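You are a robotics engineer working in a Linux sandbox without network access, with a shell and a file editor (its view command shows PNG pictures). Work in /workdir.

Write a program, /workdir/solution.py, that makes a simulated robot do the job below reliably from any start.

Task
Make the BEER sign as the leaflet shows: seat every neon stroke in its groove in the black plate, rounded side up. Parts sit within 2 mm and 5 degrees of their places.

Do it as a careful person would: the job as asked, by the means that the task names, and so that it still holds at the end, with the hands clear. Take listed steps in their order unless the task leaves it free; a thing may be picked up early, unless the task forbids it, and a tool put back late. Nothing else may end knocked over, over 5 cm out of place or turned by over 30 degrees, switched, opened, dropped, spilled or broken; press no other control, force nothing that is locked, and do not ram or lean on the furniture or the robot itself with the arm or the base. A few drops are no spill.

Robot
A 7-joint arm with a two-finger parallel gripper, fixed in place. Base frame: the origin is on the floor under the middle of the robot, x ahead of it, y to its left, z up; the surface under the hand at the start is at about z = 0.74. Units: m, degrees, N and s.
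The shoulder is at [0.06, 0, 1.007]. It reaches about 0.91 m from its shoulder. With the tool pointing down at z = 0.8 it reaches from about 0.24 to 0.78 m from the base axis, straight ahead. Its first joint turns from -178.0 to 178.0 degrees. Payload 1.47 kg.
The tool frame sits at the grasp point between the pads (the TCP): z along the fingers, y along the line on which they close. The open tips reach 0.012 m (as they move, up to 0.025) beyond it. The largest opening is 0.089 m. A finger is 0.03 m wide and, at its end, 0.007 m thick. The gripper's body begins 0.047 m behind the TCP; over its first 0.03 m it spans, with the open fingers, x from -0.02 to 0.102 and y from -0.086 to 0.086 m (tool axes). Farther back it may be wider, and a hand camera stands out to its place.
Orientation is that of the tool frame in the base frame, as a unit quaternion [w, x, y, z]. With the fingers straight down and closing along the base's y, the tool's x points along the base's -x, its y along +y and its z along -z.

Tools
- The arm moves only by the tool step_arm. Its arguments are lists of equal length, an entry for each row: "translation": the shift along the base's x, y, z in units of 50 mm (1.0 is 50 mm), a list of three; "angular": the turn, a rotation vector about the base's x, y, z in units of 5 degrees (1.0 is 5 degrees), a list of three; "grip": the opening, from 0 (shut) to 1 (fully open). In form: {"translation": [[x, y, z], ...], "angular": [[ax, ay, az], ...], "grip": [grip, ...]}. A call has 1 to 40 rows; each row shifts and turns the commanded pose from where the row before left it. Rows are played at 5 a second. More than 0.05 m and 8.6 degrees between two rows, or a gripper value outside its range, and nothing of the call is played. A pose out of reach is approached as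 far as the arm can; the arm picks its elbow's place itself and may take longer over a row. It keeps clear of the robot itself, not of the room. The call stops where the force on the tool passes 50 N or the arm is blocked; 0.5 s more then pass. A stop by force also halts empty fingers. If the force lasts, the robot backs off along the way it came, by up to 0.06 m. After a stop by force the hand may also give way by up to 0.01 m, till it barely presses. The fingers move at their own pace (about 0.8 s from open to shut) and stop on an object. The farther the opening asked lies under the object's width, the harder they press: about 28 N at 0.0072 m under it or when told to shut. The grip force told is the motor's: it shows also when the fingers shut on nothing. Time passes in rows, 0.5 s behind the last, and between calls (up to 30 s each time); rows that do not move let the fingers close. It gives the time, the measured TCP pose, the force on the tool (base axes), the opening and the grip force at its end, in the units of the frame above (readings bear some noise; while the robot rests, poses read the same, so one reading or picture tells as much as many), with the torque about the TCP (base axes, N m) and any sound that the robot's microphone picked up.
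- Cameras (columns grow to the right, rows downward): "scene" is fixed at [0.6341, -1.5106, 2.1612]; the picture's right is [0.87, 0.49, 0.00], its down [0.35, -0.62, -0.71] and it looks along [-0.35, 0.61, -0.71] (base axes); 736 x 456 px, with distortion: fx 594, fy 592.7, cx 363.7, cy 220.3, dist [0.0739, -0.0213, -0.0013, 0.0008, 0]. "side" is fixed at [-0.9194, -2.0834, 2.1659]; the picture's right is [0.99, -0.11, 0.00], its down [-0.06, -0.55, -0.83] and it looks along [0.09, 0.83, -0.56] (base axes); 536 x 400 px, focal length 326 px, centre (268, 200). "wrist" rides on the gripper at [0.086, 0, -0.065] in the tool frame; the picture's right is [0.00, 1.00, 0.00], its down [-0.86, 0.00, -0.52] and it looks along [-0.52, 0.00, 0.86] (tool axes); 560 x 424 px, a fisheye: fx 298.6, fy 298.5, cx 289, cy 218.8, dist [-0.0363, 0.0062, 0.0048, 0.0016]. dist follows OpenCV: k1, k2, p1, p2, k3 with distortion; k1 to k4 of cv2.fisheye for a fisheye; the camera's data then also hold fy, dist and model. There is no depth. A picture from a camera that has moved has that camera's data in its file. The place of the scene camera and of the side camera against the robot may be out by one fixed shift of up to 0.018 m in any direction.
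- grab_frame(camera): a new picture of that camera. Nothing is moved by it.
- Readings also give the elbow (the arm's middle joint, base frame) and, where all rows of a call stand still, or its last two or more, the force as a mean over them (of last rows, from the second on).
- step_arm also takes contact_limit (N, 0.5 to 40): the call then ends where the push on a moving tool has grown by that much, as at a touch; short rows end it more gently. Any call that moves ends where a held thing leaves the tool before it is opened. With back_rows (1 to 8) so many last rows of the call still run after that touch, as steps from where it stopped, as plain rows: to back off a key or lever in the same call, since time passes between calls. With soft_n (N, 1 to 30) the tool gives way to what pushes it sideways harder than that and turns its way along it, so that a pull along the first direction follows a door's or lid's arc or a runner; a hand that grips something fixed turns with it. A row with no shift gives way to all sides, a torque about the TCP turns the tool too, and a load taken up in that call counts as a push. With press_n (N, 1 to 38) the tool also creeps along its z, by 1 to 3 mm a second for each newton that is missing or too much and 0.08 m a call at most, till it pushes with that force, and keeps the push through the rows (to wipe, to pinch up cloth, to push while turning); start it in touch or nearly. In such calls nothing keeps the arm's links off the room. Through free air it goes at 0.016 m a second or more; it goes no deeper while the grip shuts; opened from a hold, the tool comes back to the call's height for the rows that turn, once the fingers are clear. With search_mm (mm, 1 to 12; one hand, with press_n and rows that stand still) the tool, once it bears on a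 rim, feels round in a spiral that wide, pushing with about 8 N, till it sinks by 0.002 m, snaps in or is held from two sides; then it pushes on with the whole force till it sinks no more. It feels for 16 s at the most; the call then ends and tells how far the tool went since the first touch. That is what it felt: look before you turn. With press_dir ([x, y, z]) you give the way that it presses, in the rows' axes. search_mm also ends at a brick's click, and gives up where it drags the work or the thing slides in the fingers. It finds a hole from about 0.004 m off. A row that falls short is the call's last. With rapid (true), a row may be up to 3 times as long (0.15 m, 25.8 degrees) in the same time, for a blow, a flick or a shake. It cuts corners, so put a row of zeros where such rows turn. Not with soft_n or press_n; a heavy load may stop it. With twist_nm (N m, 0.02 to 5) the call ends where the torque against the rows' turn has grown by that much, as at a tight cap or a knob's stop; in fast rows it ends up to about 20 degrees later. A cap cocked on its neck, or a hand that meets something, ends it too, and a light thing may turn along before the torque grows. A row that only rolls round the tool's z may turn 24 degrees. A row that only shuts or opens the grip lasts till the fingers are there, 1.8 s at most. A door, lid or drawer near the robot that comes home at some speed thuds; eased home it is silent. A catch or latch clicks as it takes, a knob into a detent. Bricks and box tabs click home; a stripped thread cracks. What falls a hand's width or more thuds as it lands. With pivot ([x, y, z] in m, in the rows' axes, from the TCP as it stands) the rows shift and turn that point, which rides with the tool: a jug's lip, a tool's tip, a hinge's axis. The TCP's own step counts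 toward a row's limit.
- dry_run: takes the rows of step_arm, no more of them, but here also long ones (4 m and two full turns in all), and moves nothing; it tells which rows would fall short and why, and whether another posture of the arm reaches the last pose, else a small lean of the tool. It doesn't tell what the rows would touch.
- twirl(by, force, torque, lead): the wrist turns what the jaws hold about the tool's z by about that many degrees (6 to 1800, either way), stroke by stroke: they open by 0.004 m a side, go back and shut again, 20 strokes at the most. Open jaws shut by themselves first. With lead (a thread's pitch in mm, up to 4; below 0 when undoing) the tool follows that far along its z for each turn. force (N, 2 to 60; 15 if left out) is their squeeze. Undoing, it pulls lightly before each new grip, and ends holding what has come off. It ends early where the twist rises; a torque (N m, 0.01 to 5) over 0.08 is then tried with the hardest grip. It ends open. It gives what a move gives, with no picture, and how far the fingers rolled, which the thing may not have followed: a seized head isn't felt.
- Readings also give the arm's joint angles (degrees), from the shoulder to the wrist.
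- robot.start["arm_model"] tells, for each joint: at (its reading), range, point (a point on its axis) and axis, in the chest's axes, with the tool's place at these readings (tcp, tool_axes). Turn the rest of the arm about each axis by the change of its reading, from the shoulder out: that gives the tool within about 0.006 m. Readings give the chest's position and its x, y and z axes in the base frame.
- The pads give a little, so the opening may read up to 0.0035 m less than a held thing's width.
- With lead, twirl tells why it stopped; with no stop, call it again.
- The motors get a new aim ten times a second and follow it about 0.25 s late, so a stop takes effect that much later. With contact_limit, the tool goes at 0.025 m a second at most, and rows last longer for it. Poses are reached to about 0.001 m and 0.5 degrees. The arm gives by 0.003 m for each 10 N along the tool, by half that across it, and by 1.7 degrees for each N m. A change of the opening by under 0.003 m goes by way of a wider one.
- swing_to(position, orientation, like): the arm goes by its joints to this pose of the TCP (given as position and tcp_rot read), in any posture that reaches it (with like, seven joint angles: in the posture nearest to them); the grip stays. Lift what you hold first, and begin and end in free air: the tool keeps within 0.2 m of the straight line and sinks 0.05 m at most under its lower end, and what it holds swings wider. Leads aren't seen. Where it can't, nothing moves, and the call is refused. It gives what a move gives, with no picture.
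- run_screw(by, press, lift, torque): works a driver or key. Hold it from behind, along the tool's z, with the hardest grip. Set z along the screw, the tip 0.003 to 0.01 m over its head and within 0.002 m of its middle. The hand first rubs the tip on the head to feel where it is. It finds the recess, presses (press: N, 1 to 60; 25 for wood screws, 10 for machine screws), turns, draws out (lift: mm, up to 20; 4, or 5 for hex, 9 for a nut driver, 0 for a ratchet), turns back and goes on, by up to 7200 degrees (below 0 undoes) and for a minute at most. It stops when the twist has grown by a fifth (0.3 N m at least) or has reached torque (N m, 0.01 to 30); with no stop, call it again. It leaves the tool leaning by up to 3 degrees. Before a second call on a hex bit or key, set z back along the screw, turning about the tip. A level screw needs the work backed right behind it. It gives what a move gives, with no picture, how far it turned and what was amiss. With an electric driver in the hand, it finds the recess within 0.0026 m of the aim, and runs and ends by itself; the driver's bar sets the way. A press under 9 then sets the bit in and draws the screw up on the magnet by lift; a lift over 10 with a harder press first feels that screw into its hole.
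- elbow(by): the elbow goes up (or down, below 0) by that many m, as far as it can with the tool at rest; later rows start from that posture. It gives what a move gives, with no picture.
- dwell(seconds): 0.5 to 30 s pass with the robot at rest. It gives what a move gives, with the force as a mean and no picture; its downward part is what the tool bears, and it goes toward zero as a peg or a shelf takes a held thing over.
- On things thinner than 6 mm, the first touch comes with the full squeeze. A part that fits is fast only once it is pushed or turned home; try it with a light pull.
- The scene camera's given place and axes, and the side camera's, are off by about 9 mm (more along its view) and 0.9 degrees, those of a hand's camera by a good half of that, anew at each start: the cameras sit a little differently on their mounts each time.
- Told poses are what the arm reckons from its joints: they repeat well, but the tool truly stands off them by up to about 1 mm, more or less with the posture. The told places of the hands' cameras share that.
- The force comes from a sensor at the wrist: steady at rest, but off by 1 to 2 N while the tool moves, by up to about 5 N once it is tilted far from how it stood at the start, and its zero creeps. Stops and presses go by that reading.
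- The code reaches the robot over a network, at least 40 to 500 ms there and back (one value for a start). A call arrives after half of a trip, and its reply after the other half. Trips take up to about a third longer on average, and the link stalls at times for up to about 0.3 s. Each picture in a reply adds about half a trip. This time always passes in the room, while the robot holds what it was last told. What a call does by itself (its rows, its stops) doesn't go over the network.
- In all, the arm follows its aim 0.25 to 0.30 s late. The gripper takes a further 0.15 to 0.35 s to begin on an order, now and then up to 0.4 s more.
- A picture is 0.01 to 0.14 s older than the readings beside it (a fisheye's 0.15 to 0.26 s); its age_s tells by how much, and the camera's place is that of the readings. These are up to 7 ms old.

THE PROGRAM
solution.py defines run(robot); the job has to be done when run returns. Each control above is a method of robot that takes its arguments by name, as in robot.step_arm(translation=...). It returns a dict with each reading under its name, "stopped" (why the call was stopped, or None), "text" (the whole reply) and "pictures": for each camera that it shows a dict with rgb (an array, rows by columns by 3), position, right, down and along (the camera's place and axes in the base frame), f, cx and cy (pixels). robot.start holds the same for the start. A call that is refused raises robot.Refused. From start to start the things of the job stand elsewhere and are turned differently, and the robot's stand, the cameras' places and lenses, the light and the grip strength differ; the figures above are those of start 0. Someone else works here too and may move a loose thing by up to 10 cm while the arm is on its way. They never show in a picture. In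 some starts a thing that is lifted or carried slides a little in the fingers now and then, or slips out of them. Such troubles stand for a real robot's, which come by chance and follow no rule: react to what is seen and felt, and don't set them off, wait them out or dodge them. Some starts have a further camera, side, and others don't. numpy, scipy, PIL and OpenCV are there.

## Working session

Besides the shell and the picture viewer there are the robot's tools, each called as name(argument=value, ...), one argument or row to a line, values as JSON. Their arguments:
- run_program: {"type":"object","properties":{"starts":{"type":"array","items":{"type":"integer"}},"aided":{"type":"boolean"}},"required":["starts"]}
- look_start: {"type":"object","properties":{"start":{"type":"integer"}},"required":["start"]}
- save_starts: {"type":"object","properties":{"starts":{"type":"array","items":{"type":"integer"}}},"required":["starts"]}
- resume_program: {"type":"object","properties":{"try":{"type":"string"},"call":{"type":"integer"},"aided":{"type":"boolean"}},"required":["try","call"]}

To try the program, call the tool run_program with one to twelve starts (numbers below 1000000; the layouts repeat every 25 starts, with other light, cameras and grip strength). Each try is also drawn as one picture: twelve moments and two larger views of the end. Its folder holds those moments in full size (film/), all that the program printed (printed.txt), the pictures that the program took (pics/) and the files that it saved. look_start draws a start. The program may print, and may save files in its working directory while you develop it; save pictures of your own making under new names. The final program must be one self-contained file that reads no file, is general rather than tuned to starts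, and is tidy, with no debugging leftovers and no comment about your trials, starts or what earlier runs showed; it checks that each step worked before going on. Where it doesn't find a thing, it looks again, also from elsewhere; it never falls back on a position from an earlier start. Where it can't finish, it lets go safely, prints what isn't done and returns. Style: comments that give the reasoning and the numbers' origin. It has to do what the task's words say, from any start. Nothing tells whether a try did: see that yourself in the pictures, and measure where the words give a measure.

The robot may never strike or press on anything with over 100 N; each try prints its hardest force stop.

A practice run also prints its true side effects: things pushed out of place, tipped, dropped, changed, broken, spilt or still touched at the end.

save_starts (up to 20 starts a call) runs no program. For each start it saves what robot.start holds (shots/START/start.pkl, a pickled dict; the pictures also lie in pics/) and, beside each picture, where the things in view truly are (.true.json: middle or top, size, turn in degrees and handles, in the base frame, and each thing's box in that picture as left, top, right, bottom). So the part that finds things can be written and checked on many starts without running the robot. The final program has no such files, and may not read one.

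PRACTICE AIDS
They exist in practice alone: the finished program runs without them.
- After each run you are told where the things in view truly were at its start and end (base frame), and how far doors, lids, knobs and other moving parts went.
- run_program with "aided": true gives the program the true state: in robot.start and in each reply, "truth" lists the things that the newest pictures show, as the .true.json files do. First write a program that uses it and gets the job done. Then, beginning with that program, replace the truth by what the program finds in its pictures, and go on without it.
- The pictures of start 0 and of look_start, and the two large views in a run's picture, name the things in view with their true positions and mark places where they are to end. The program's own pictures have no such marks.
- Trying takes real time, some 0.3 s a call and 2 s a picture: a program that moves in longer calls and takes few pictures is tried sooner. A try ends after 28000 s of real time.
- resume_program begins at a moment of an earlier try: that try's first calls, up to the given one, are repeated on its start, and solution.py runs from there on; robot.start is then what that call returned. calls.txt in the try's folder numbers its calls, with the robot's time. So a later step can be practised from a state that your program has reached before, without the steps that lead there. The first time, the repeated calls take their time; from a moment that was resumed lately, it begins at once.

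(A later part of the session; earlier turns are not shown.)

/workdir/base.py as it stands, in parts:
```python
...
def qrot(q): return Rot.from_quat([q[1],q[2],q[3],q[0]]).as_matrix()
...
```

```bash
cd /workdir; ls -R runs/003_start0 | head -80; cut -c1-400 runs/003_start0/printed.txt | head -70; cat runs/003_start0/calls.txt | cut -c1-200
```

```text
runs/003_start0:
calls.txt
film
film.png
log.pkl
pics
printed.txt
solution.py

runs/003_start0/film:
00_0s.png
01_5s.png
02_5s.png
03_12s.png
04_19s.png
05_19s.png
06_24s.png
07_24s.png
08_32s.png
09_39s.png
10_39s.png
11_40s.png

runs/003_start0/pics:
000_scene.json
000_scene.png
000_side.json
000_side.png
000_wrist.json
000_wrist.png
002_wrist.json
002_wrist.png
005_wrist.json
005_wrist.png
007_wrist.json
007_wrist.png
009_wrist.json
009_wrist.png
012_wrist.json
012_wrist.png
014_wrist.json
014_wrist.png
016_wrist.json
016_wrist.png
019_wrist.json
019_wrist.png
021_wrist.json
021_wrist.png
024_wrist.json
024_wrist.png
026_wrist.json
026_wrist.png
029_wrist.json
029_wrist.png
031_wrist.json
031_wrist.png
033_wrist.json
033_wrist.png
036_wrist.json
036_wrist.png
['Refused', '__class__', '__delattr__', '__dict__', '__dir__', '__doc__', '__eq__', '__firstlineno__', '__format__', '__ge__', '__getattr__', '__getattribute__', '__getstate__', '__gt__', '__hash__', '__init__', '__init_subclass__', '__le__', '__lt__', '__module__', '__ne__', '__new__', '__reduce__', '__reduce_ex__', '__repr__', '__setattr__', '__sizeof__', '__static_attributes__', '__str__', '__s
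[{'name': 'white neon upright', 'centre': [0.329, 0.124, 0.748], 'size': [0.09, 0.008, 0.016], 'yaw': -169.0, 'tilt': 0, 'foot_top_z': [0.74, 0.756]}, {'name': 'white neon upright', 'centre': [0.504, 0.185, 0.748], 'size': [0.09, 0.008, 0.016], 'yaw': -83.0, 'tilt': 0, 'foot_top_z': [0.74, 0.756]}, {'name': 'white neon upright', 'centre': [0.3, 0.212, 0.748], 'size': [0.09, 0.008, 0.016], 'yaw': 8
cmd [ 0.6459806  -0.14        1.05092124] t: 3.3
position: [0.6465, -0.1408, 1.0508]
tcp_rot: [0.088, -0.001, 0.996, 0.002]
ft_force: [0.1, 0.2, -0.1]
mean force: [0.44, 0.13, 0.26]
wrist_torque: [-0.03, 0.0, -0.01]
grip_width: 0.0887
grasp_force: 0.0
joint angles: [-31.0, 17.8, 20.2, 84.4, -4.0, 69.1, 168.8]
elbow: [0.1859, -0.0549, 1.271]
joints allow a turn about the tool's z of: [10.0, -360.0]
chest position: [-0.0001, -0.0, 1.0069]
chest axes: [[1.0, 0.0, 0.0], [0.0, 1.0, 0.0], [0.0, 0.0, 1.0]] ['stopped', 'text', 't', 'position', 'tcp_rot', 'ft_force', 'mean force', 'wrist_torque', 'grip_width', 'grasp_force', 'joint angles', 'elbow', "joints allow a turn about the tool's z of", 'chest position', 'chest axes', 'truth', 'pictures'] []
taken ['stopped', 'text', 'taken', 'truth', 'pictures']
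[{'name': 'white neon upright', 'centre': [0.329, 0.124, 0.748], 'size': [0.09, 0.008, 0.016], 'yaw': -169.0, 'tilt': 0, 'foot_top_z': [0.74, 0.756]}, {'name': 'white neon upright', 'centre': [0.504, 0.185, 0.748], 'size': [0.09, 0.008, 0.016], 'yaw': -83.0, 'tilt': 0, 'foot_top_z': [0.74, 0.756]}, {'name': 'white neon upright', 'centre': [0.3, 0.212, 0.748], 'size': [0.09, 0.008, 0.016], 'yaw': 8
cmd [ 0.71133787 -0.06        1.06274274] t: 5.4
position: [0.7112, -0.0601, 1.0628]
tcp_rot: [0.045, 0.002, 0.999, -0.001]
ft_force: [0.2, 0.2, 0.4]
mean force: [0.25, 0.07, 0.57]
wrist_torque: [-0.04, 0.03, 0.0]
grip_width: 0.0887
grasp_force: 0.1
joint angles: [-7.0, 36.6, 3.1, 51.1, -1.5, 87.1, 175.6]
elbow: [0.2761, -0.0241, 1.2109]
joints allow a turn about the tool's z of: [0.0, -360.0]
chest position: [-0.0001, -0.0, 1.0069]
chest axes: [[1.0, 0.0001, 0.0], [-0.0001, 1.0, 0.0], [0.0, 0.0, 1.0]] ['stopped', 'text', 't', 'position', 'tcp_rot', 'ft_force', 'mean force', 'wrist_torque', 'grip_width', 'grasp_force', 'joint angles', 'elbow', "joints allow a turn about the tool's z of", 'chest position', 'chest axes', 'truth', 'pictures'] []
taken ['stopped', 'text', 'taken', 'truth', 'pictures']
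[{'name': 'white neon upright', 'centre': [0.329, 0.124, 0.748], 'size': [0.09, 0.008, 0.016], 'yaw': -169.0, 'tilt': 0, 'foot_top_z': [0.74, 0.756]}, {'name': 'white neon upright', 'centre': [0.504, 0.185, 0.748], 'size': [0.09, 0.008, 0.016], 'yaw': -83.0, 'tilt': 0, 'foot_top_z': [0.74, 0.756]}, {'name': 'white neon upright', 'centre': [0.3, 0.212, 0.748], 'size': [0.09, 0.008, 0.016], 'yaw': 8
cmd [ 0.71133787 -0.22        1.06274274] t: 7.4
position: [0.7101, -0.1817, 1.062]
tcp_rot: [0.045, 0.002, 0.999, 0.0]
ft_force: [0.3, 0.3, 0.2]
wrist_torque: [-0.05, 0.05, 0.0]
grip_width: 0.0887
grasp_force: 0.1
joint angles: [-16.4, 50.3, 1.1, 27.6, 0.5, 97.0, 164.5]
elbow: [0.3091, -0.0719, 1.154]
out of reach, approached as far as the arm can: row 4 (row 4: the arm is stretched; short by 0.039 m and 0.0 degrees)
joints allow a turn about the tool's z of: [10.0, -340.0]
chest position: [-0.0001, -0.0, 1.0069]
chest axes: [[1.0, -0.0001, 0.0], [0.0001, 1.0, 0.0], [0.0, 0.0, 1.0]] ['stopped', 'text', 't', 'position', 'tcp_rot', 'ft_force', 'wrist_torque', 'grip_width', 'grasp_force', 'joint angles', 'elbow', 'out of reach, approached as far as the arm can', "joints allow a turn about the tool's z of", 'chest position', 'chest axes', 'truth', 'pictures'] []
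taken ['stopped', 'text', 'taken', 'truth', 'pictures']
[{'name': 'white neon upright', 'centre': [0.329, 0.124, 0.748], 'size': [0.09, 0.008, 0.016], 'yaw': -169.0, 'tilt': 0, 'foot_top_z': [0.74, 0.756]}, {'name': 'white neon upright', 'centre': [0.504, 0.185, 0.748], 'size': [0.09, 0.008, 0.016], 'yaw': -83.0, 'tilt': 0, 'foot_top_z': [0.74, 0.756]}, {'name': 'white neon upright', 'centre': [0.3, 0.212, 0.748], 'size': [0.09, 0.008, 0.016], 'yaw': 8
cmd [ 0.52023891 -0.14        0.97999085] t: 10.1
position: [0.5192, -0.1018, 0.9792]
tcp_rot: [-0.265, 0.001, 0.964, 0.0]
ft_force: [-0.1, 0.0, 0.5]
mean force: [-0.51, 0.32, 0.41]
wrist_torque: [0.01, -0.05, 0.0]
grip_width: 0.0887
grasp_force: 0.0
joint angles: [-8.5, 26.5, -1.7, 78.9, -4.5, 104.9, 170.0]
elbow: [0.2361, -0.0279, 1.246]
joints allow a turn about the tool's z of: [10.0, -360.0]
chest position: [-0.0001, -0.0, 1.0069]
chest axes: [[1.0, 0.0, 0.0], [0.0, 1.0, 0.0], [0.0, 0.0, 1.0]] ['stopped', 'text', 't', 'position', 'tcp_rot', 'ft_force', 'mean force', 'wrist_torque', 'grip_width', 'grasp_force', 'joint angles', 'elbow', "joints allow a turn about the tool's z of", 'chest position', 'chest axes', 'truth', 'pictures'] []
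taken ['stopped', 'text', 'taken', 'truth', 'pictures']
[{'name': 'white neon upright', 'centre': [0.329, 0.124, 0.748], 'size': [0.09, 0.008, 0.016], 'yaw': -169.0, 'tilt': 0, 'foot_top_z': [0.74, 0.756]}, {'name': 'white neon upright', 'centre': [0.504, 0.185, 0.748], 'size': [0.09, 0.008, 0.016], 'yaw': -83.0, 'tilt': 0, 'foot_top_z': [0.74, 0.756]}, {'name': 'white neon upright', 'centre': [0.3, 0.212, 0.748], 'size': [0.09, 0.008, 0.016], 'yaw': 8
cmd [ 0.52023891 -0.14        0.87999085] t: 12.2
position: [0.5193, -0.1016, 0.8791]
tcp_rot: [-0.265, 0.002, 0.964, 0.0]
ft_force: [0.0, 0.0, 0.4]
mean force: [-0.01, -0.07, -0.17]
wrist_torque: [0.0, -0.03, 0.01]
grip_width: 0.0887
grasp_force: 0.0
1 3.3 s step_arm
2 3.5 s grab_frame
3 5.4 s step_arm
4 5.7 s grab_frame
5 7.4 s step_arm
6 7.6 s grab_frame
7 10.1 s step_arm
8 10.3 s grab_frame
9 12.2 s step_arm
10 12.5 s grab_frame
11 14.4 s step_arm
12 14.6 s grab_frame
13 16.7 s step_arm
14 17.0 s grab_frame
15 19.3 s step_arm
16 19.5 s grab_frame
17 21.6 s step_arm
18 21.9 s grab_frame
19 24.4 s step_arm
20 24.6 s grab_frame
21 26.7 s step_arm
22 26.9 s grab_frame
23 31.8 s step_arm
24 32.0 s grab_frame
25 34.0 s step_arm
26 34.2 s grab_frame
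27 36.5 s step_arm
28 36.7 s grab_frame
29 39.4 s step_arm
30 39.7 s grab_frame
```

View /workdir/runs/003_start0/film.png

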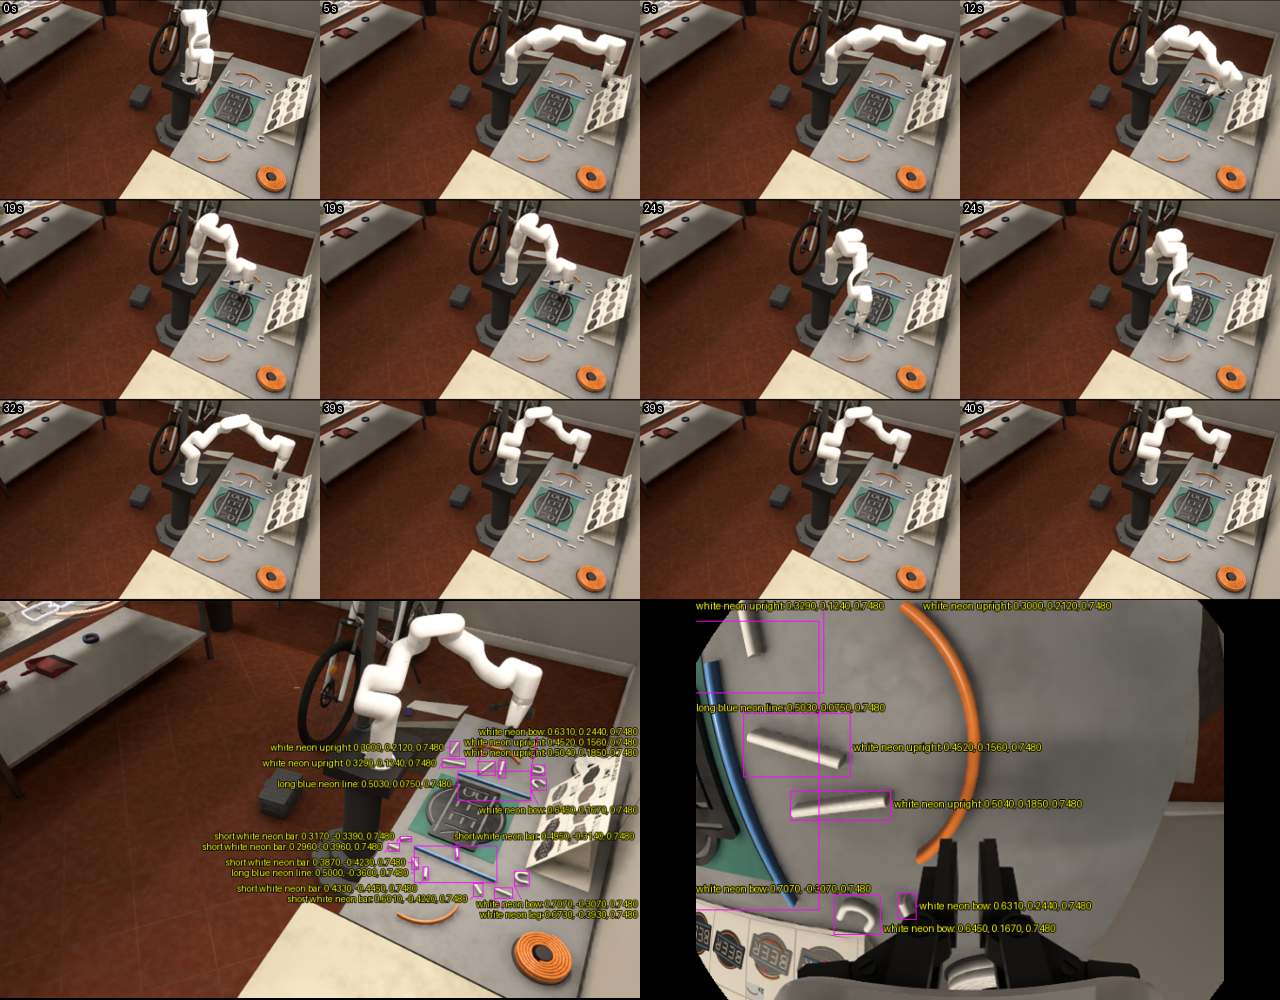

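```bash
cd /workdir; grep -E "joint angles|^position|^cmd|reach|joints allow a turn about the tool's z of:|width" runs/003_start0/printed.txt | grep -v chest | cut -c1-200 | tail -40; python3 -c "
import pickle,cv2,numpy as np
L=pickle.load(open('runs/003_start0/log.pkl','rb'))
I=[l[2]['pictures']['wrist']['rgb'][:,:,::-1] for l in L]
cv2.imwrite('v/a.png',np.hstack([cv2.resize(i[::-1,::-1],None,fx=1.7,fy=1.7,interpolation=cv2.INTER_CUBIC) for i in I[1:3]]))
cv2.imwrite('v/b.png',np.vstack([np.hstack(I[3+j*3:6+j*3]) for j in range(4)]))
"
```

```text
cmd [ 0.52023891 -0.22        0.79999085] t: 16.7
position: [0.5193, -0.1818, 0.7993]
grip_width: 0.0887
joint angles: [-6.1, 41.0, -14.8, 87.8, -0.3, 81.4, 160.4]
joints allow a turn about the tool's z of: [50.0, -360.0]
cmd [ 0.486 -0.06   0.795] t: 19.3
position: [0.4851, -0.0215, 0.7942]
grip_width: 0.0887
joint angles: [7.9, 9.4, -10.6, 138.2, 3.3, 32.3, 174.9]
joints allow a turn about the tool's z of: [0.0, -360.0]
cmd [ 0.486 -0.22   0.795] t: 21.6
position: [0.4855, -0.1816, 0.7945]
grip_width: 0.0887
joint angles: [-5.8, 15.5, -17.2, 130.0, 8.1, 35.2, 151.2]
joints allow a turn about the tool's z of: [60.0, -360.0]
cmd [ 0.446 -0.42   0.795] t: 24.4
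position: [0.4452, -0.3813, 0.7936]
grip_width: 0.0887
joint angles: [-27.1, 28.4, -19.0, 111.1, 13.5, 42.5, 126.3]
joints allow a turn about the tool's z of: [80.0, -350.0]
cmd [ 0.506 -0.5    0.895] t: 26.7
position: [0.5045, -0.4612, 0.894]
grip_width: 0.0887
joint angles: [-32.4, 38.8, -19.8, 76.3, 13.5, 67.0, 126.8]
joints allow a turn about the tool's z of: [50.0, -330.0]
cmd [0.646 0.167 0.895] t: 31.8
position: [0.646, 0.2071, 0.8942]
grip_width: 0.0887
joint angles: [60.2, 50.6, -62.6, 80.9, 45.2, 75.2, 175.5]
joints allow a turn about the tool's z of: [0.0, -360.0]
cmd [0.646 0.167 0.795] t: 34.0
position: [0.6456, 0.2063, 0.7947]
grip_width: 0.0887
joint angles: [58.6, 57.0, -56.1, 85.8, 50.4, 64.6, 172.6]
joints allow a turn about the tool's z of: [10.0, -360.0]
cmd [0.486 0.25  0.855] t: 36.5
position: [0.4853, 0.2901, 0.8548]
grip_width: 0.0887
joint angles: [100.7, 57.8, -84.2, 111.2, 61.1, 74.0, 175.5]
joints allow a turn about the tool's z of: [0.0, -360.0]
```

View /workdir/v/a.png

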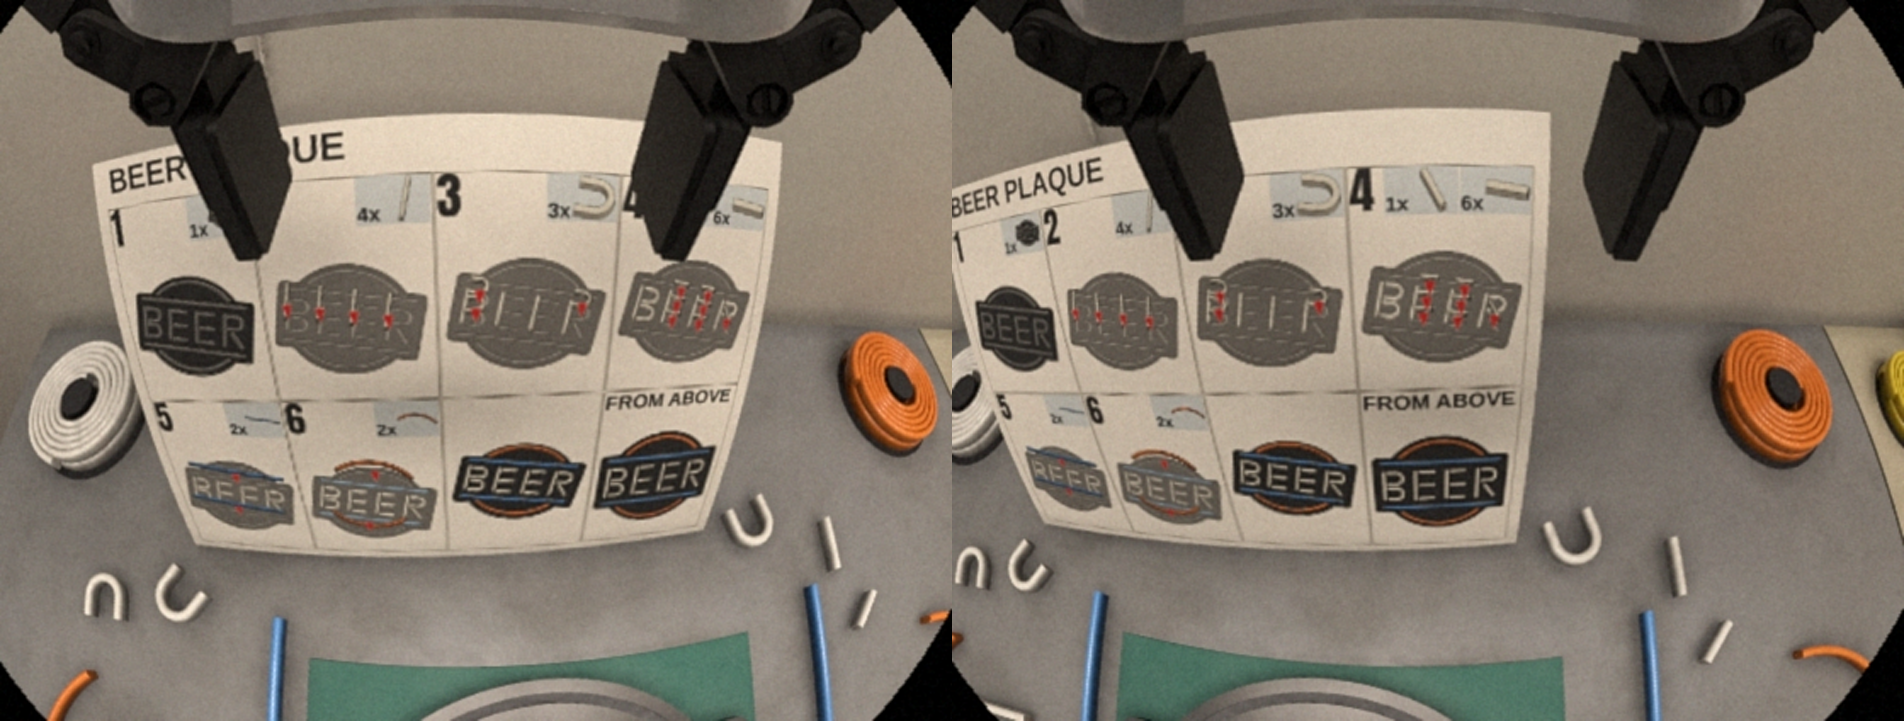

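View /workdir/v/b.png

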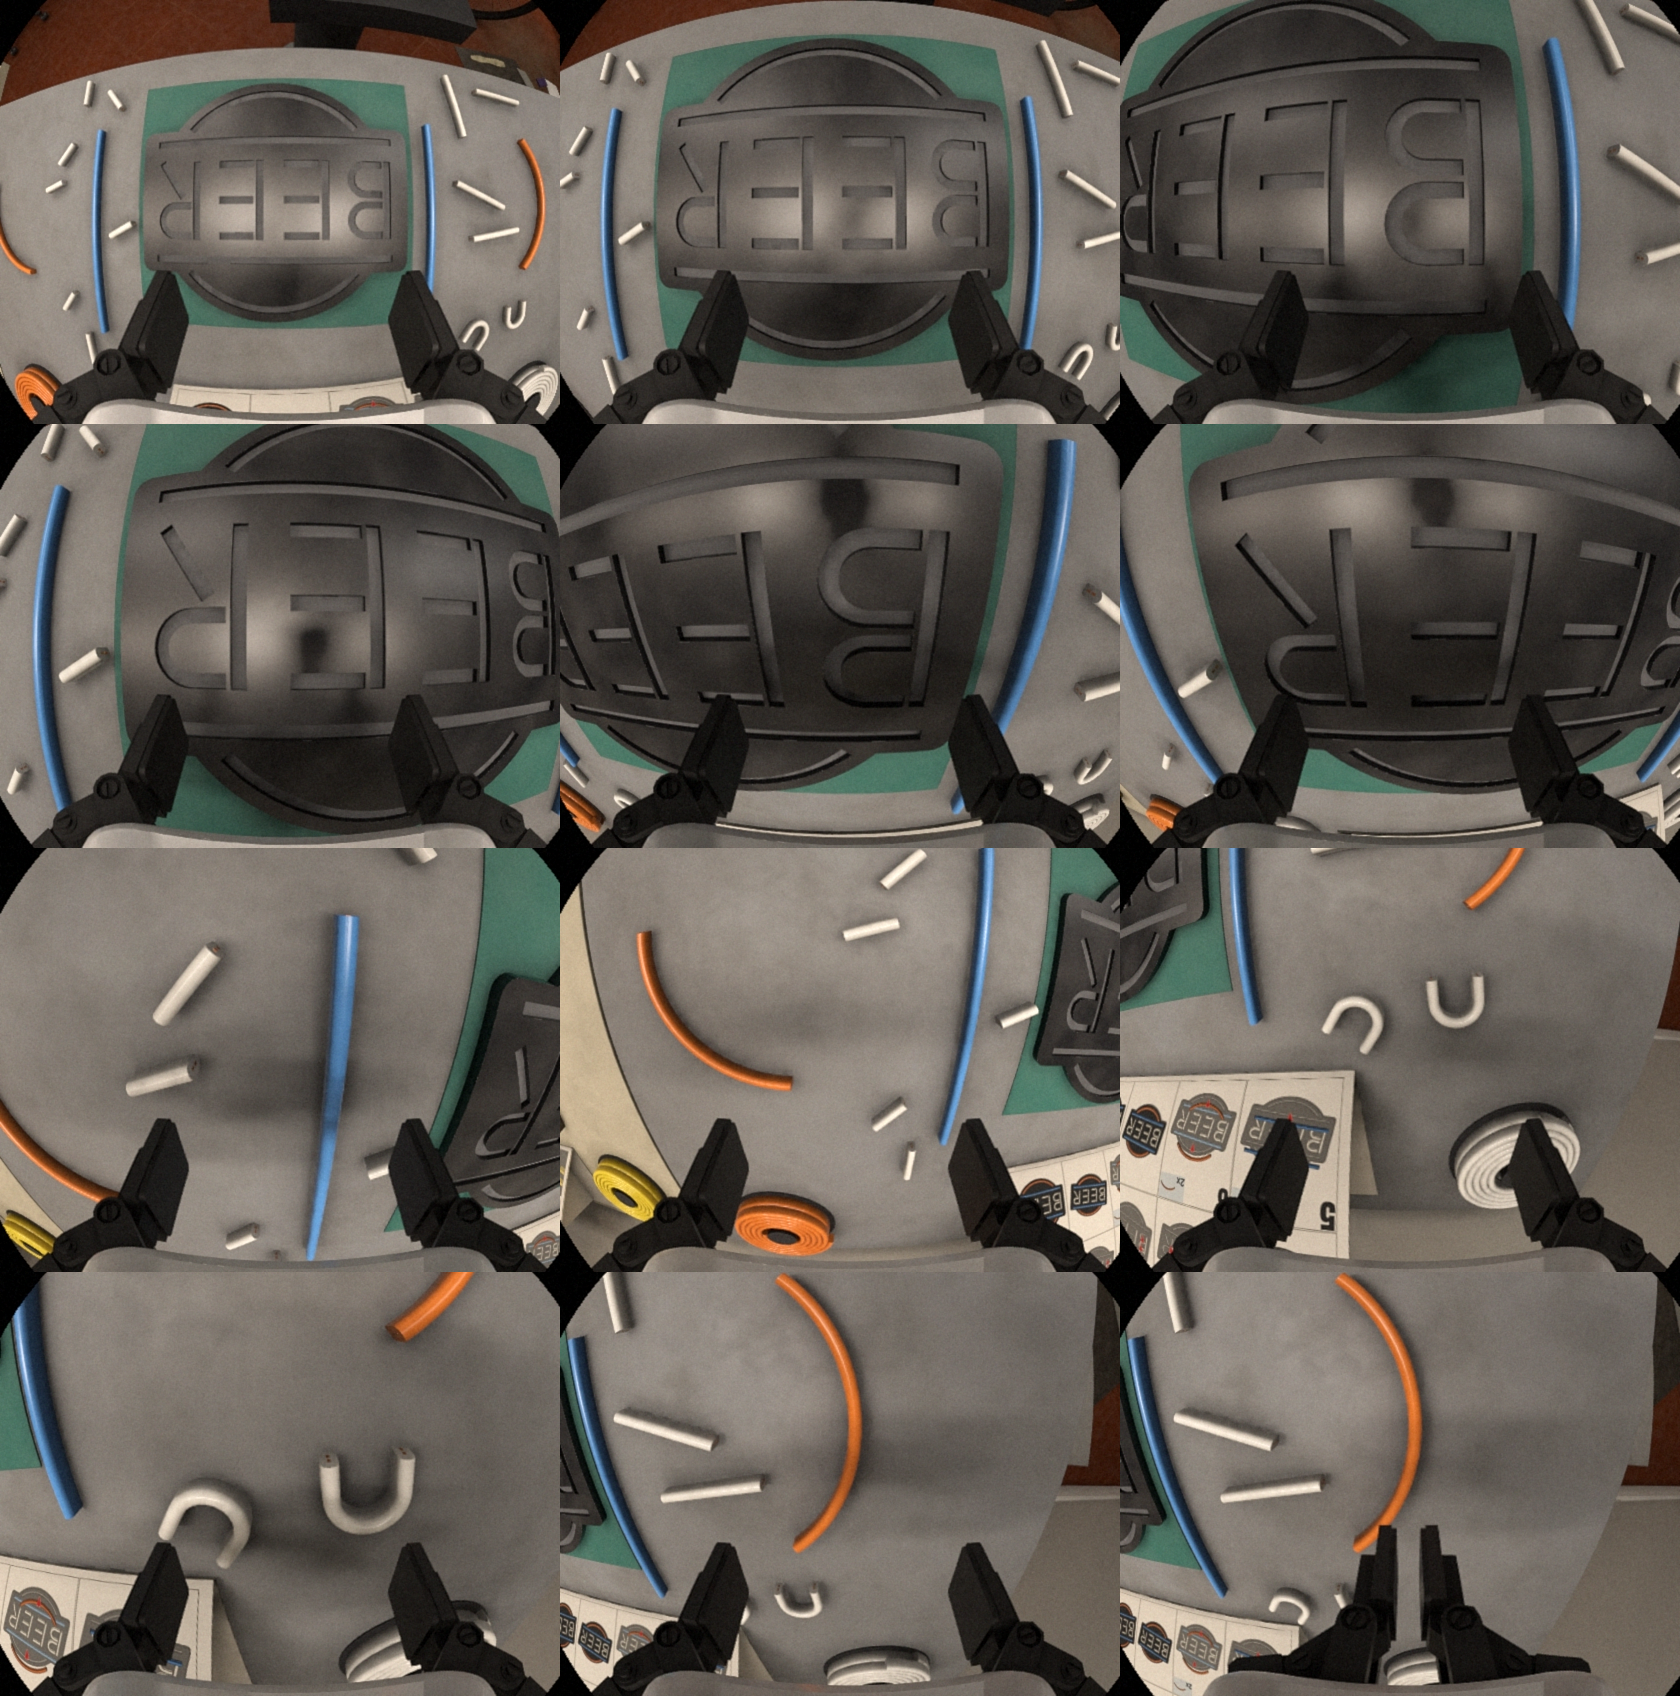

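```bash
cd /workdir; cat > t1.py <<'EOF'
import pickle,cv2,numpy as np
def proj(p,X):
    R=np.array([p['right'],p['down'],p['along']]); Y=(X-p['position'])@R.T
    r=np.hypot(Y[...,0],Y[...,1])+1e-12; th=np.arctan2(r,Y[...,2]); k=p['dist']; t2=th*th
    td=th*(1+t2*(k[0]+t2*(k[1]+t2*(k[2]+t2*k[3]))))
    return np.stack([p['cx']+p['f']*td*Y[...,0]/r,p['cy']+p['fy']*td*Y[...,1]/r],-1)
L=pickle.load(open('runs/003_start0/log.pkl','rb'))
def ortho(p,c,w,h,res,z):
    u,v=np.meshgrid((np.arange(int(w/res))*res-w/2),(np.arange(int(h/res))*res-h/2))
    X=np.stack([c[0]-v,c[1]-u,np.full_like(u,z)],-1); m=proj(p,X).astype(np.float32)
    return cv2.remap(p['rgb'][:,:,::-1],m[...,0],m[...,1],cv2.INTER_CUBIC)
if __name__=='__main__':
    p=L[4][2]['pictures']['wrist']; print({k:v for k,v in p.items() if k!='rgb'})
    o=ortho(p,(.465,-.115),.36,.34,.00025,.752)
    cv2.imwrite('v/a.png',np.clip(o*2.0,0,255).astype(np.uint8))
    from base import *
    for l in L:
        p=l[2]['pictures']['wrist']; R=qrot(l[1]['tcp_rot']); print((R.T@(p['position']-l[1]['position'])).round(4),(R.T@p['along']).round(4),(R.T@p['right']).round(4),p['age_s'])
EOF
python3 t1.py
```

```text
{'position': array([ 0.479 , -0.1002,  0.9788]), 'right': array([3.8e-03, 1.0e+00, 1.0e-04]), 'down': array([ 1.    , -0.0038,  0.0078]), 'along': array([ 7.8e-03,  1.0e-04, -1.0e+00]), 'f': 298.6, 'cx': 289.0, 'cy': 218.8, 'fy': 298.5, 'dist': array([-0.0363,  0.0062,  0.0048,  0.0016]), 'model': 'fisheye', 'age_s': 0.214}
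[ 0.0856  0.0017 -0.0645] [-0.5173 -0.0017  0.8559] [-1.9e-03  1.0e+00  9.0e-04] 0.221
[ 0.0855  0.0013 -0.0646] [-5.177e-01  1.000e-04  8.556e-01] [-2.e-04  1.e+00 -2.e-04] 0.2
[ 0.0856  0.0019 -0.0646] [-0.5177 -0.0018  0.8556] [-3.0e-04  1.0e+00  1.9e-03] 0.223
[ 0.0854  0.0014 -0.0649] [-5.175e-01  4.000e-04  8.557e-01] [-0.0011  1.     -0.0013] 0.195
[ 0.0856  0.0011 -0.0651] [-0.5179  0.0012  0.8555] [ 6.e-04  1.e+00 -1.e-03] 0.214
[ 0.0856  0.0012 -0.0651] [-0.5177  0.0013  0.8556] [ 4.0e-04  1.0e+00 -1.2e-03] 0.202
[ 0.0858  0.0017 -0.0651] [-0.518   0.0011  0.8554] [ 9.e-04  1.e+00 -1.e-03] 0.2
[ 0.0856  0.0014 -0.0647] [-5.159e-01 -1.000e-04  8.567e-01] [-5.e-04  1.e+00 -2.e-04] 0.197
[ 0.0857  0.0018 -0.0645] [-5.173e-01 -3.000e-04  8.558e-01] [-5.e-04  1.e+00  1.e-04] 0.194
[ 0.0856  0.0019 -0.0647] [-5.175e-01 -2.000e-04  8.557e-01] [-3.e-04  1.e+00  1.e-04] 0.214
[ 0.0855  0.0019 -0.0646] [-5.174e-01 -4.000e-04  8.558e-01] [-8.e-04  1.e+00  0.e+00] 0.212
[ 0.0854  0.0012 -0.0644] [-5.174e-01 -2.000e-04  8.558e-01] [-2.e-04  1.e+00  2.e-04] 0.222
[ 0.0856  0.0017 -0.0646] [-5.175e-01 -3.000e-04  8.557e-01] [-9.e-04  1.e+00 -2.e-04] 0.22
[ 0.0852  0.0015 -0.0644] [-5.168e-01 -3.000e-04  8.562e-01] [-1.e-04  1.e+00  3.e-04] 0.217
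[ 0.0854  0.0016 -0.0646] [-5.170e-01 -1.000e-04  8.561e-01] [1.e-04 1.e+00 2.e-04] 0.223
```

View /workdir/v/a.png

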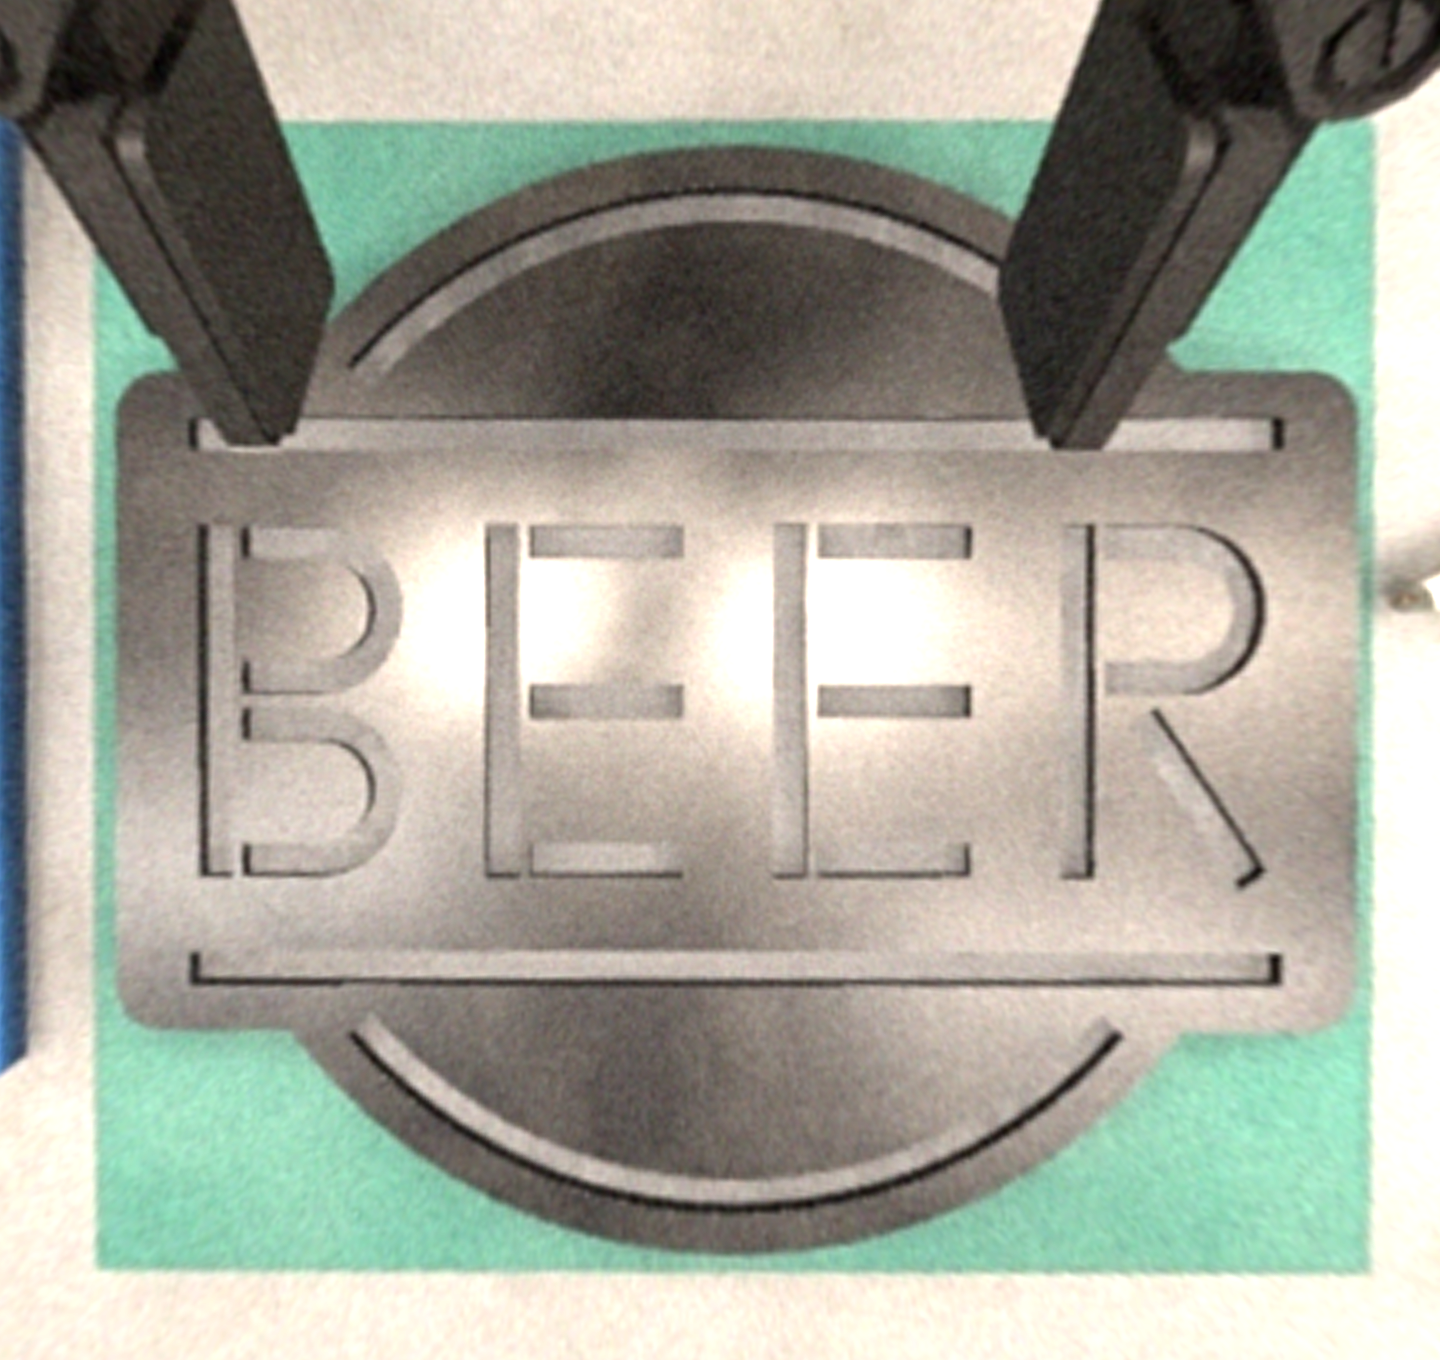

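```bash
cd /workdir; python3 -c "
import json,pickle,numpy as np
for i in range(15):
    s=pickle.load(open(f'shots/{i}/start.pkl','rb'))
    d={}
    for c in ['scene','wrist','side']:
        for t in json.load(open(f'shots/{i}/pics/000_{c}.true.json'))['things']:
            d[(t['name'],tuple(t['centre']))]=t
    T=list(d.values())
    P=np.array([t['centre'] for t in T]); r=np.hypot(P[:,0]-.06,P[:,1]); o=np.argsort(r)
    w=s['pictures']['wrist']
    print(i,s['joint angles'],r[o[:2]].round(3),[(T[k]['name'][-4:],float(r[k].round(3))) for k in o[-3:]],[t['yaw'] for t in T if 'line' in t['name']],w['f'],w['cx'],w['cy'],(w['position']-s['position']).round(4), s['arm_model']['point'][0])
"
```

```text
0 [-57.5, -11.5, 0.0, 125.1, 0.0, 66.4, 122.4] [0.296 0.32 ] [(' bar', 0.686), (' bow', 0.716), (' leg', 0.728)] [0.0, 0.0] 298.6 289.0 218.8 [-0.0856  0.0016  0.0647] [0.06, 0.0, 0.0]
1 [95.2, -41.5, -59.9, 116.1, -35.0, 88.2, -135.8] [0.233 0.362] [(' bar', 0.662), (' bar', 0.699), ('ight', 0.704)] [10.0, -90.0] 298.6 289.0 218.8 [-0.0876  0.0007  0.0644] [0.06, 0.0, 0.0]
2 [43.1, 2.1, 1.6, 104.5, -0.1, 73.3, -135.3] [0.365 0.382] [('ight', 0.578), (' bar', 0.637), (' bow', 0.66)] [-2.0, -3.0] 298.6 289.0 218.8 [-0.0858  0.0017  0.0649] [0.06, 0.0, 0.0]
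3 [49.3, -15.2, 0.9, 129.1, 0.3, 66.1, -130.0] [0.242 0.361] [(' bar', 0.584), (' bow', 0.627), ('ight', 0.674)] [-3.0, 86.0] 298.6 289.0 218.8 [-0.0871 -0.0009  0.0647] [0.06, 0.0, 0.0]
4 [65.7, -36.5, -34.6, 125.1, -19.8, 86.6, -142.1] [0.463 0.476] [(' bow', 0.767), (' leg', 0.795), (' bow', 0.803)] [0.0, 1.0] 298.6 289.0 218.8 [-0.0877 -0.0003  0.0644] [0.06, 0.0, 0.0]
5 [62.1, -39.7, -31.1, 144.2, -20.3, 72.3, -136.4] [0.296 0.311] [('line', 0.667), ('ight', 0.679), ('ight', 0.733)] [0.0, -96.0] 298.6 289.0 218.8 [-0.0858 -0.0016  0.0647] [0.06, 0.0, 0.0]
6 [62.8, -15.7, -28.8, 114.3, -7.6, 79.6, -143.7] [0.439 0.491] [(' bow', 0.748), (' bar', 0.8), (' bow', 0.813)] [-49.0, 50.0] 298.6 289.0 218.8 [-0.0869  0.0014  0.0645] [0.06, 0.0, 0.0]
7 [38.0, 1.4, 1.9, 103.9, -0.1, 74.6, -140.0] [0.51  0.534] [(' bow', 0.749), (' bow', 0.807), (' bow', 0.824)] [41.0, 45.0] 298.6 289.0 218.8 [-0.0878 -0.0012  0.0647] [0.06, 0.0, 0.0]
8 [93.1, -29.5, -68.0, 118.0, -28.0, 75.9, -144.6] [0.238 0.314] [('line', 0.667), (' bow', 0.681), (' bar', 0.727)] [0.0, 179.0] 298.6 289.0 218.8 [-0.0849  0.0002  0.0647] [0.06, 0.0, 0.0]
9 [77.2, -46.9, -52.7, 120.3, -35.5, 92.2, -146.3] [0.191 0.26 ] [(' bar', 0.67), ('ight', 0.692), (' bow', 0.733)] [-86.0, 0.0] 298.6 289.0 218.8 [-0.0854  0.0009  0.0646] [0.06, 0.0, 0.0]
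10 [68.0, -2.9, 2.8, 101.1, 0.2, 81.8, -109.3] [0.327 0.415] [('ight', 0.72), (' bar', 0.732), (' bar', 0.796)] [45.0, 45.0] 298.6 289.0 218.8 [-0.0855 -0.001   0.0646] [0.06, 0.0, 0.0]
11 [90.6, -43.2, -64.9, 125.0, -39.1, 79.6, -138.3] [0.389 0.449] [(' bar', 0.714), (' bow', 0.727), (' bow', 0.73)] [46.0, 45.0] 298.6 289.0 218.8 [-0.0882  0.0005  0.0646] [0.06, 0.0, 0.0]
12 [61.9, 1.6, 3.4, 109.8, -0.1, 68.7, -114.7] [0.307 0.354] [(' leg', 0.717), ('ight', 0.734), (' bow', 0.808)] [46.0, -139.0] 298.6 289.0 218.8 [-0.0875  0.0015  0.0645] [0.06, 0.0, 0.0]
13 [92.9, -34.2, -59.1, 119.6, -29.1, 80.8, -135.9] [0.388 0.429] [(' bar', 0.674), (' bar', 0.706), (' bow', 0.713)] [45.0, 45.0] 298.6 289.0 218.8 [-0.086  -0.0007  0.0643] [0.06, 0.0, 0.0]
14 [57.8, -28.5, -21.7, 124.1, -10.2, 82.8, -140.1] [0.35  0.373] [(' bar', 0.596), ('ight', 0.68), (' bow', 0.706)] [0.0, 2.0] 298.6 289.0 218.8 [-0.0873 -0.0003  0.0649] [0.06, 0.0, 0.0]
```

```bash
cd /workdir; cat > base.py <<'EOF'
import numpy as np, cv2, pickle
from scipy.spatial.transform import Rotation as Rot
np.set_printoptions(precision=4,suppress=True,linewidth=200)
def qrot(q): return Rot.from_quat([q[1],q[2],q[3],q[0]]).as_matrix()
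DOWN=np.diag([1.,-1,-1])
def Rz(a): return Rot.from_euler('z',a,degrees=True).as_matrix()
def Ry(a): return Rot.from_euler('y',a,degrees=True).as_matrix()
def Rx(a): return Rot.from_euler('x',a,degrees=True).as_matrix()
def wrap(a): return (a+180)%360-180
class Arm:
    def __init__(s,robot):
        s.r=robot; s.last=robot.start; s.p=np.array(s.last['position']); R=qrot(s.last['tcp_rot']); s.g=min(1,s.last['grip_width']/.0887); s.log=[]
        s.yaw=np.degrees(np.arctan2(R[1,0],R[0,0])); az=np.degrees(np.arctan2(s.p[1],s.p[0]-.06))
        y0=az-s.last['joint angles'][6]; s.yaw=y0+wrap(s.yaw-y0); s.pitch=0; s.roll=0; s.R=R
    def move(s,p=None,yaw=None,pitch=0,roll=0,g=None,step=0.04,hold=0,**kw):
        p=s.p if p is None else np.array(p,float); yaw=s.yaw if yaw is None else yaw; g=s.g if g is None else g
        d=p-s.p; a0=np.array([s.yaw,s.pitch,s.roll]); a1=np.array([yaw,pitch,roll])
        n=max(1,int(np.ceil(max(np.linalg.norm(d)/step,np.linalg.norm(a1-a0)/7.5))))
        T=[];A=[]
        for i in range(1,n+1):
            a=a0+(a1-a0)*i/n; R=Rz(a[0])@DOWN@Ry(a[1])@Rx(a[2])
            T.append((d/n/.05).tolist()); A.append((Rot.from_matrix(R@s.R.T).as_rotvec(degrees=True)/5).tolist()); s.R=R
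        T+=[[0,0,0]]*hold;A+=[[0,0,0]]*hold
        for i in range(0,len(T),40):
            s.last=s.r.step_arm(translation=T[i:i+40],angular=A[i:i+40],grip=[g]*len(T[i:i+40]),**kw)
        s.p=p; s.g=g; s.yaw,s.pitch,s.roll=a1
        if s.last['stopped'] or 'out of reach' in s.last['text']:
            print('!!',s.last['text'])
            s.p=np.array(s.last['position']); s.R=qrot(s.last['tcp_rot'])
        return s.last
    def show(s,tag=''):
        l=s.last
        print(tag,'t',l['t'],'cmd',s.p,'err mm',((l['position']-s.p)*1e3).round(2),'deg',Rot.from_matrix(qrot(l['tcp_rot'])@s.R.T).as_rotvec(degrees=True).round(2),'F',l.get('mean force',l['ft_force']),'T',l['wrist_torque'],'w',l['grip_width'],l['grasp_force'],l['joint angles'],l['stopped'],l.get('sound',''))
    def snap(s,tag=''):
        r=s.r.grab_frame(camera='wrist'); p=r['pictures']['wrist']
        s.log.append((tag,{k:v for k,v in s.last.items() if k!='pictures'},r,s.p.copy(),s.R.copy()))
        C=np.array([p['right'],p['down'],p['along']]).T
        print('   cam in cmd tool',(s.R.T@(p['position']-s.p)*1e3).round(2),Rot.from_matrix(s.R.T@C).as_euler('ZYX',degrees=True).round(3))
        return r
EOF
cat base.py > solution.py; cat >> solution.py <<'EOF'
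def run(robot):
    a=Arm(robot)
    c=np.array([.460,-.119])
    def v(dx,dy,z,yaw,pitch=0,roll=0,g=None):
        a.move([c[0]+dx,c[1]+dy,z],yaw,pitch,roll,g=g,hold=3); a.show(); a.snap('cal')
    v(0.05,0,.93,140)
    for yaw in (90,0,-90,-150):
        x=np.array([np.cos(np.radians(yaw)),np.sin(np.radians(yaw))])
        v(*(-.07*x),.88,yaw,25)
        v(*(-.09*x),.86,yaw)
        for dy in (-.1,0,.1):
            v(*(-.04*x+[0,dy]),.80,yaw)
    for yaw in (-90,0,90):
        for dx in (-.1,.1):
            v(dx,0,.80,yaw)
    v(-.1,0,.80,90,g=.1)
    v(-.1,0,.80,90,g=0)
    for i in range(3): a.snap('same')
    for i in range(4): a.move(hold=2); a.show('zero')
    a.snap()
    for i in range(6): a.move(a.p+[.0002,0,0],hold=2); a.show('x+'); a.snap('small')
    for i in range(6): a.move(a.p+[-.0002,.0002,0],yaw=a.yaw+.05,hold=2); a.show('x-'); a.snap('small')
    for q in ([.36,-.119],[.335,.01],[.29,-.1]):
        a.move([*q,.80]);a.move([*q,.785],hold=2);a.show()
        a.move([*q,.75],step=.001,contact_limit=3); a.show('touch')
        a.move(hold=3); a.show('rest')
        for i in range(6): a.move(a.p+[0,0,-.0005],hold=3); a.show('push')
        a.snap('touch')
        a.move([*q,.80])
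    pickle.dump(a.log,open('log.pkl','wb'))
EOF
```

```text
(no output)
```

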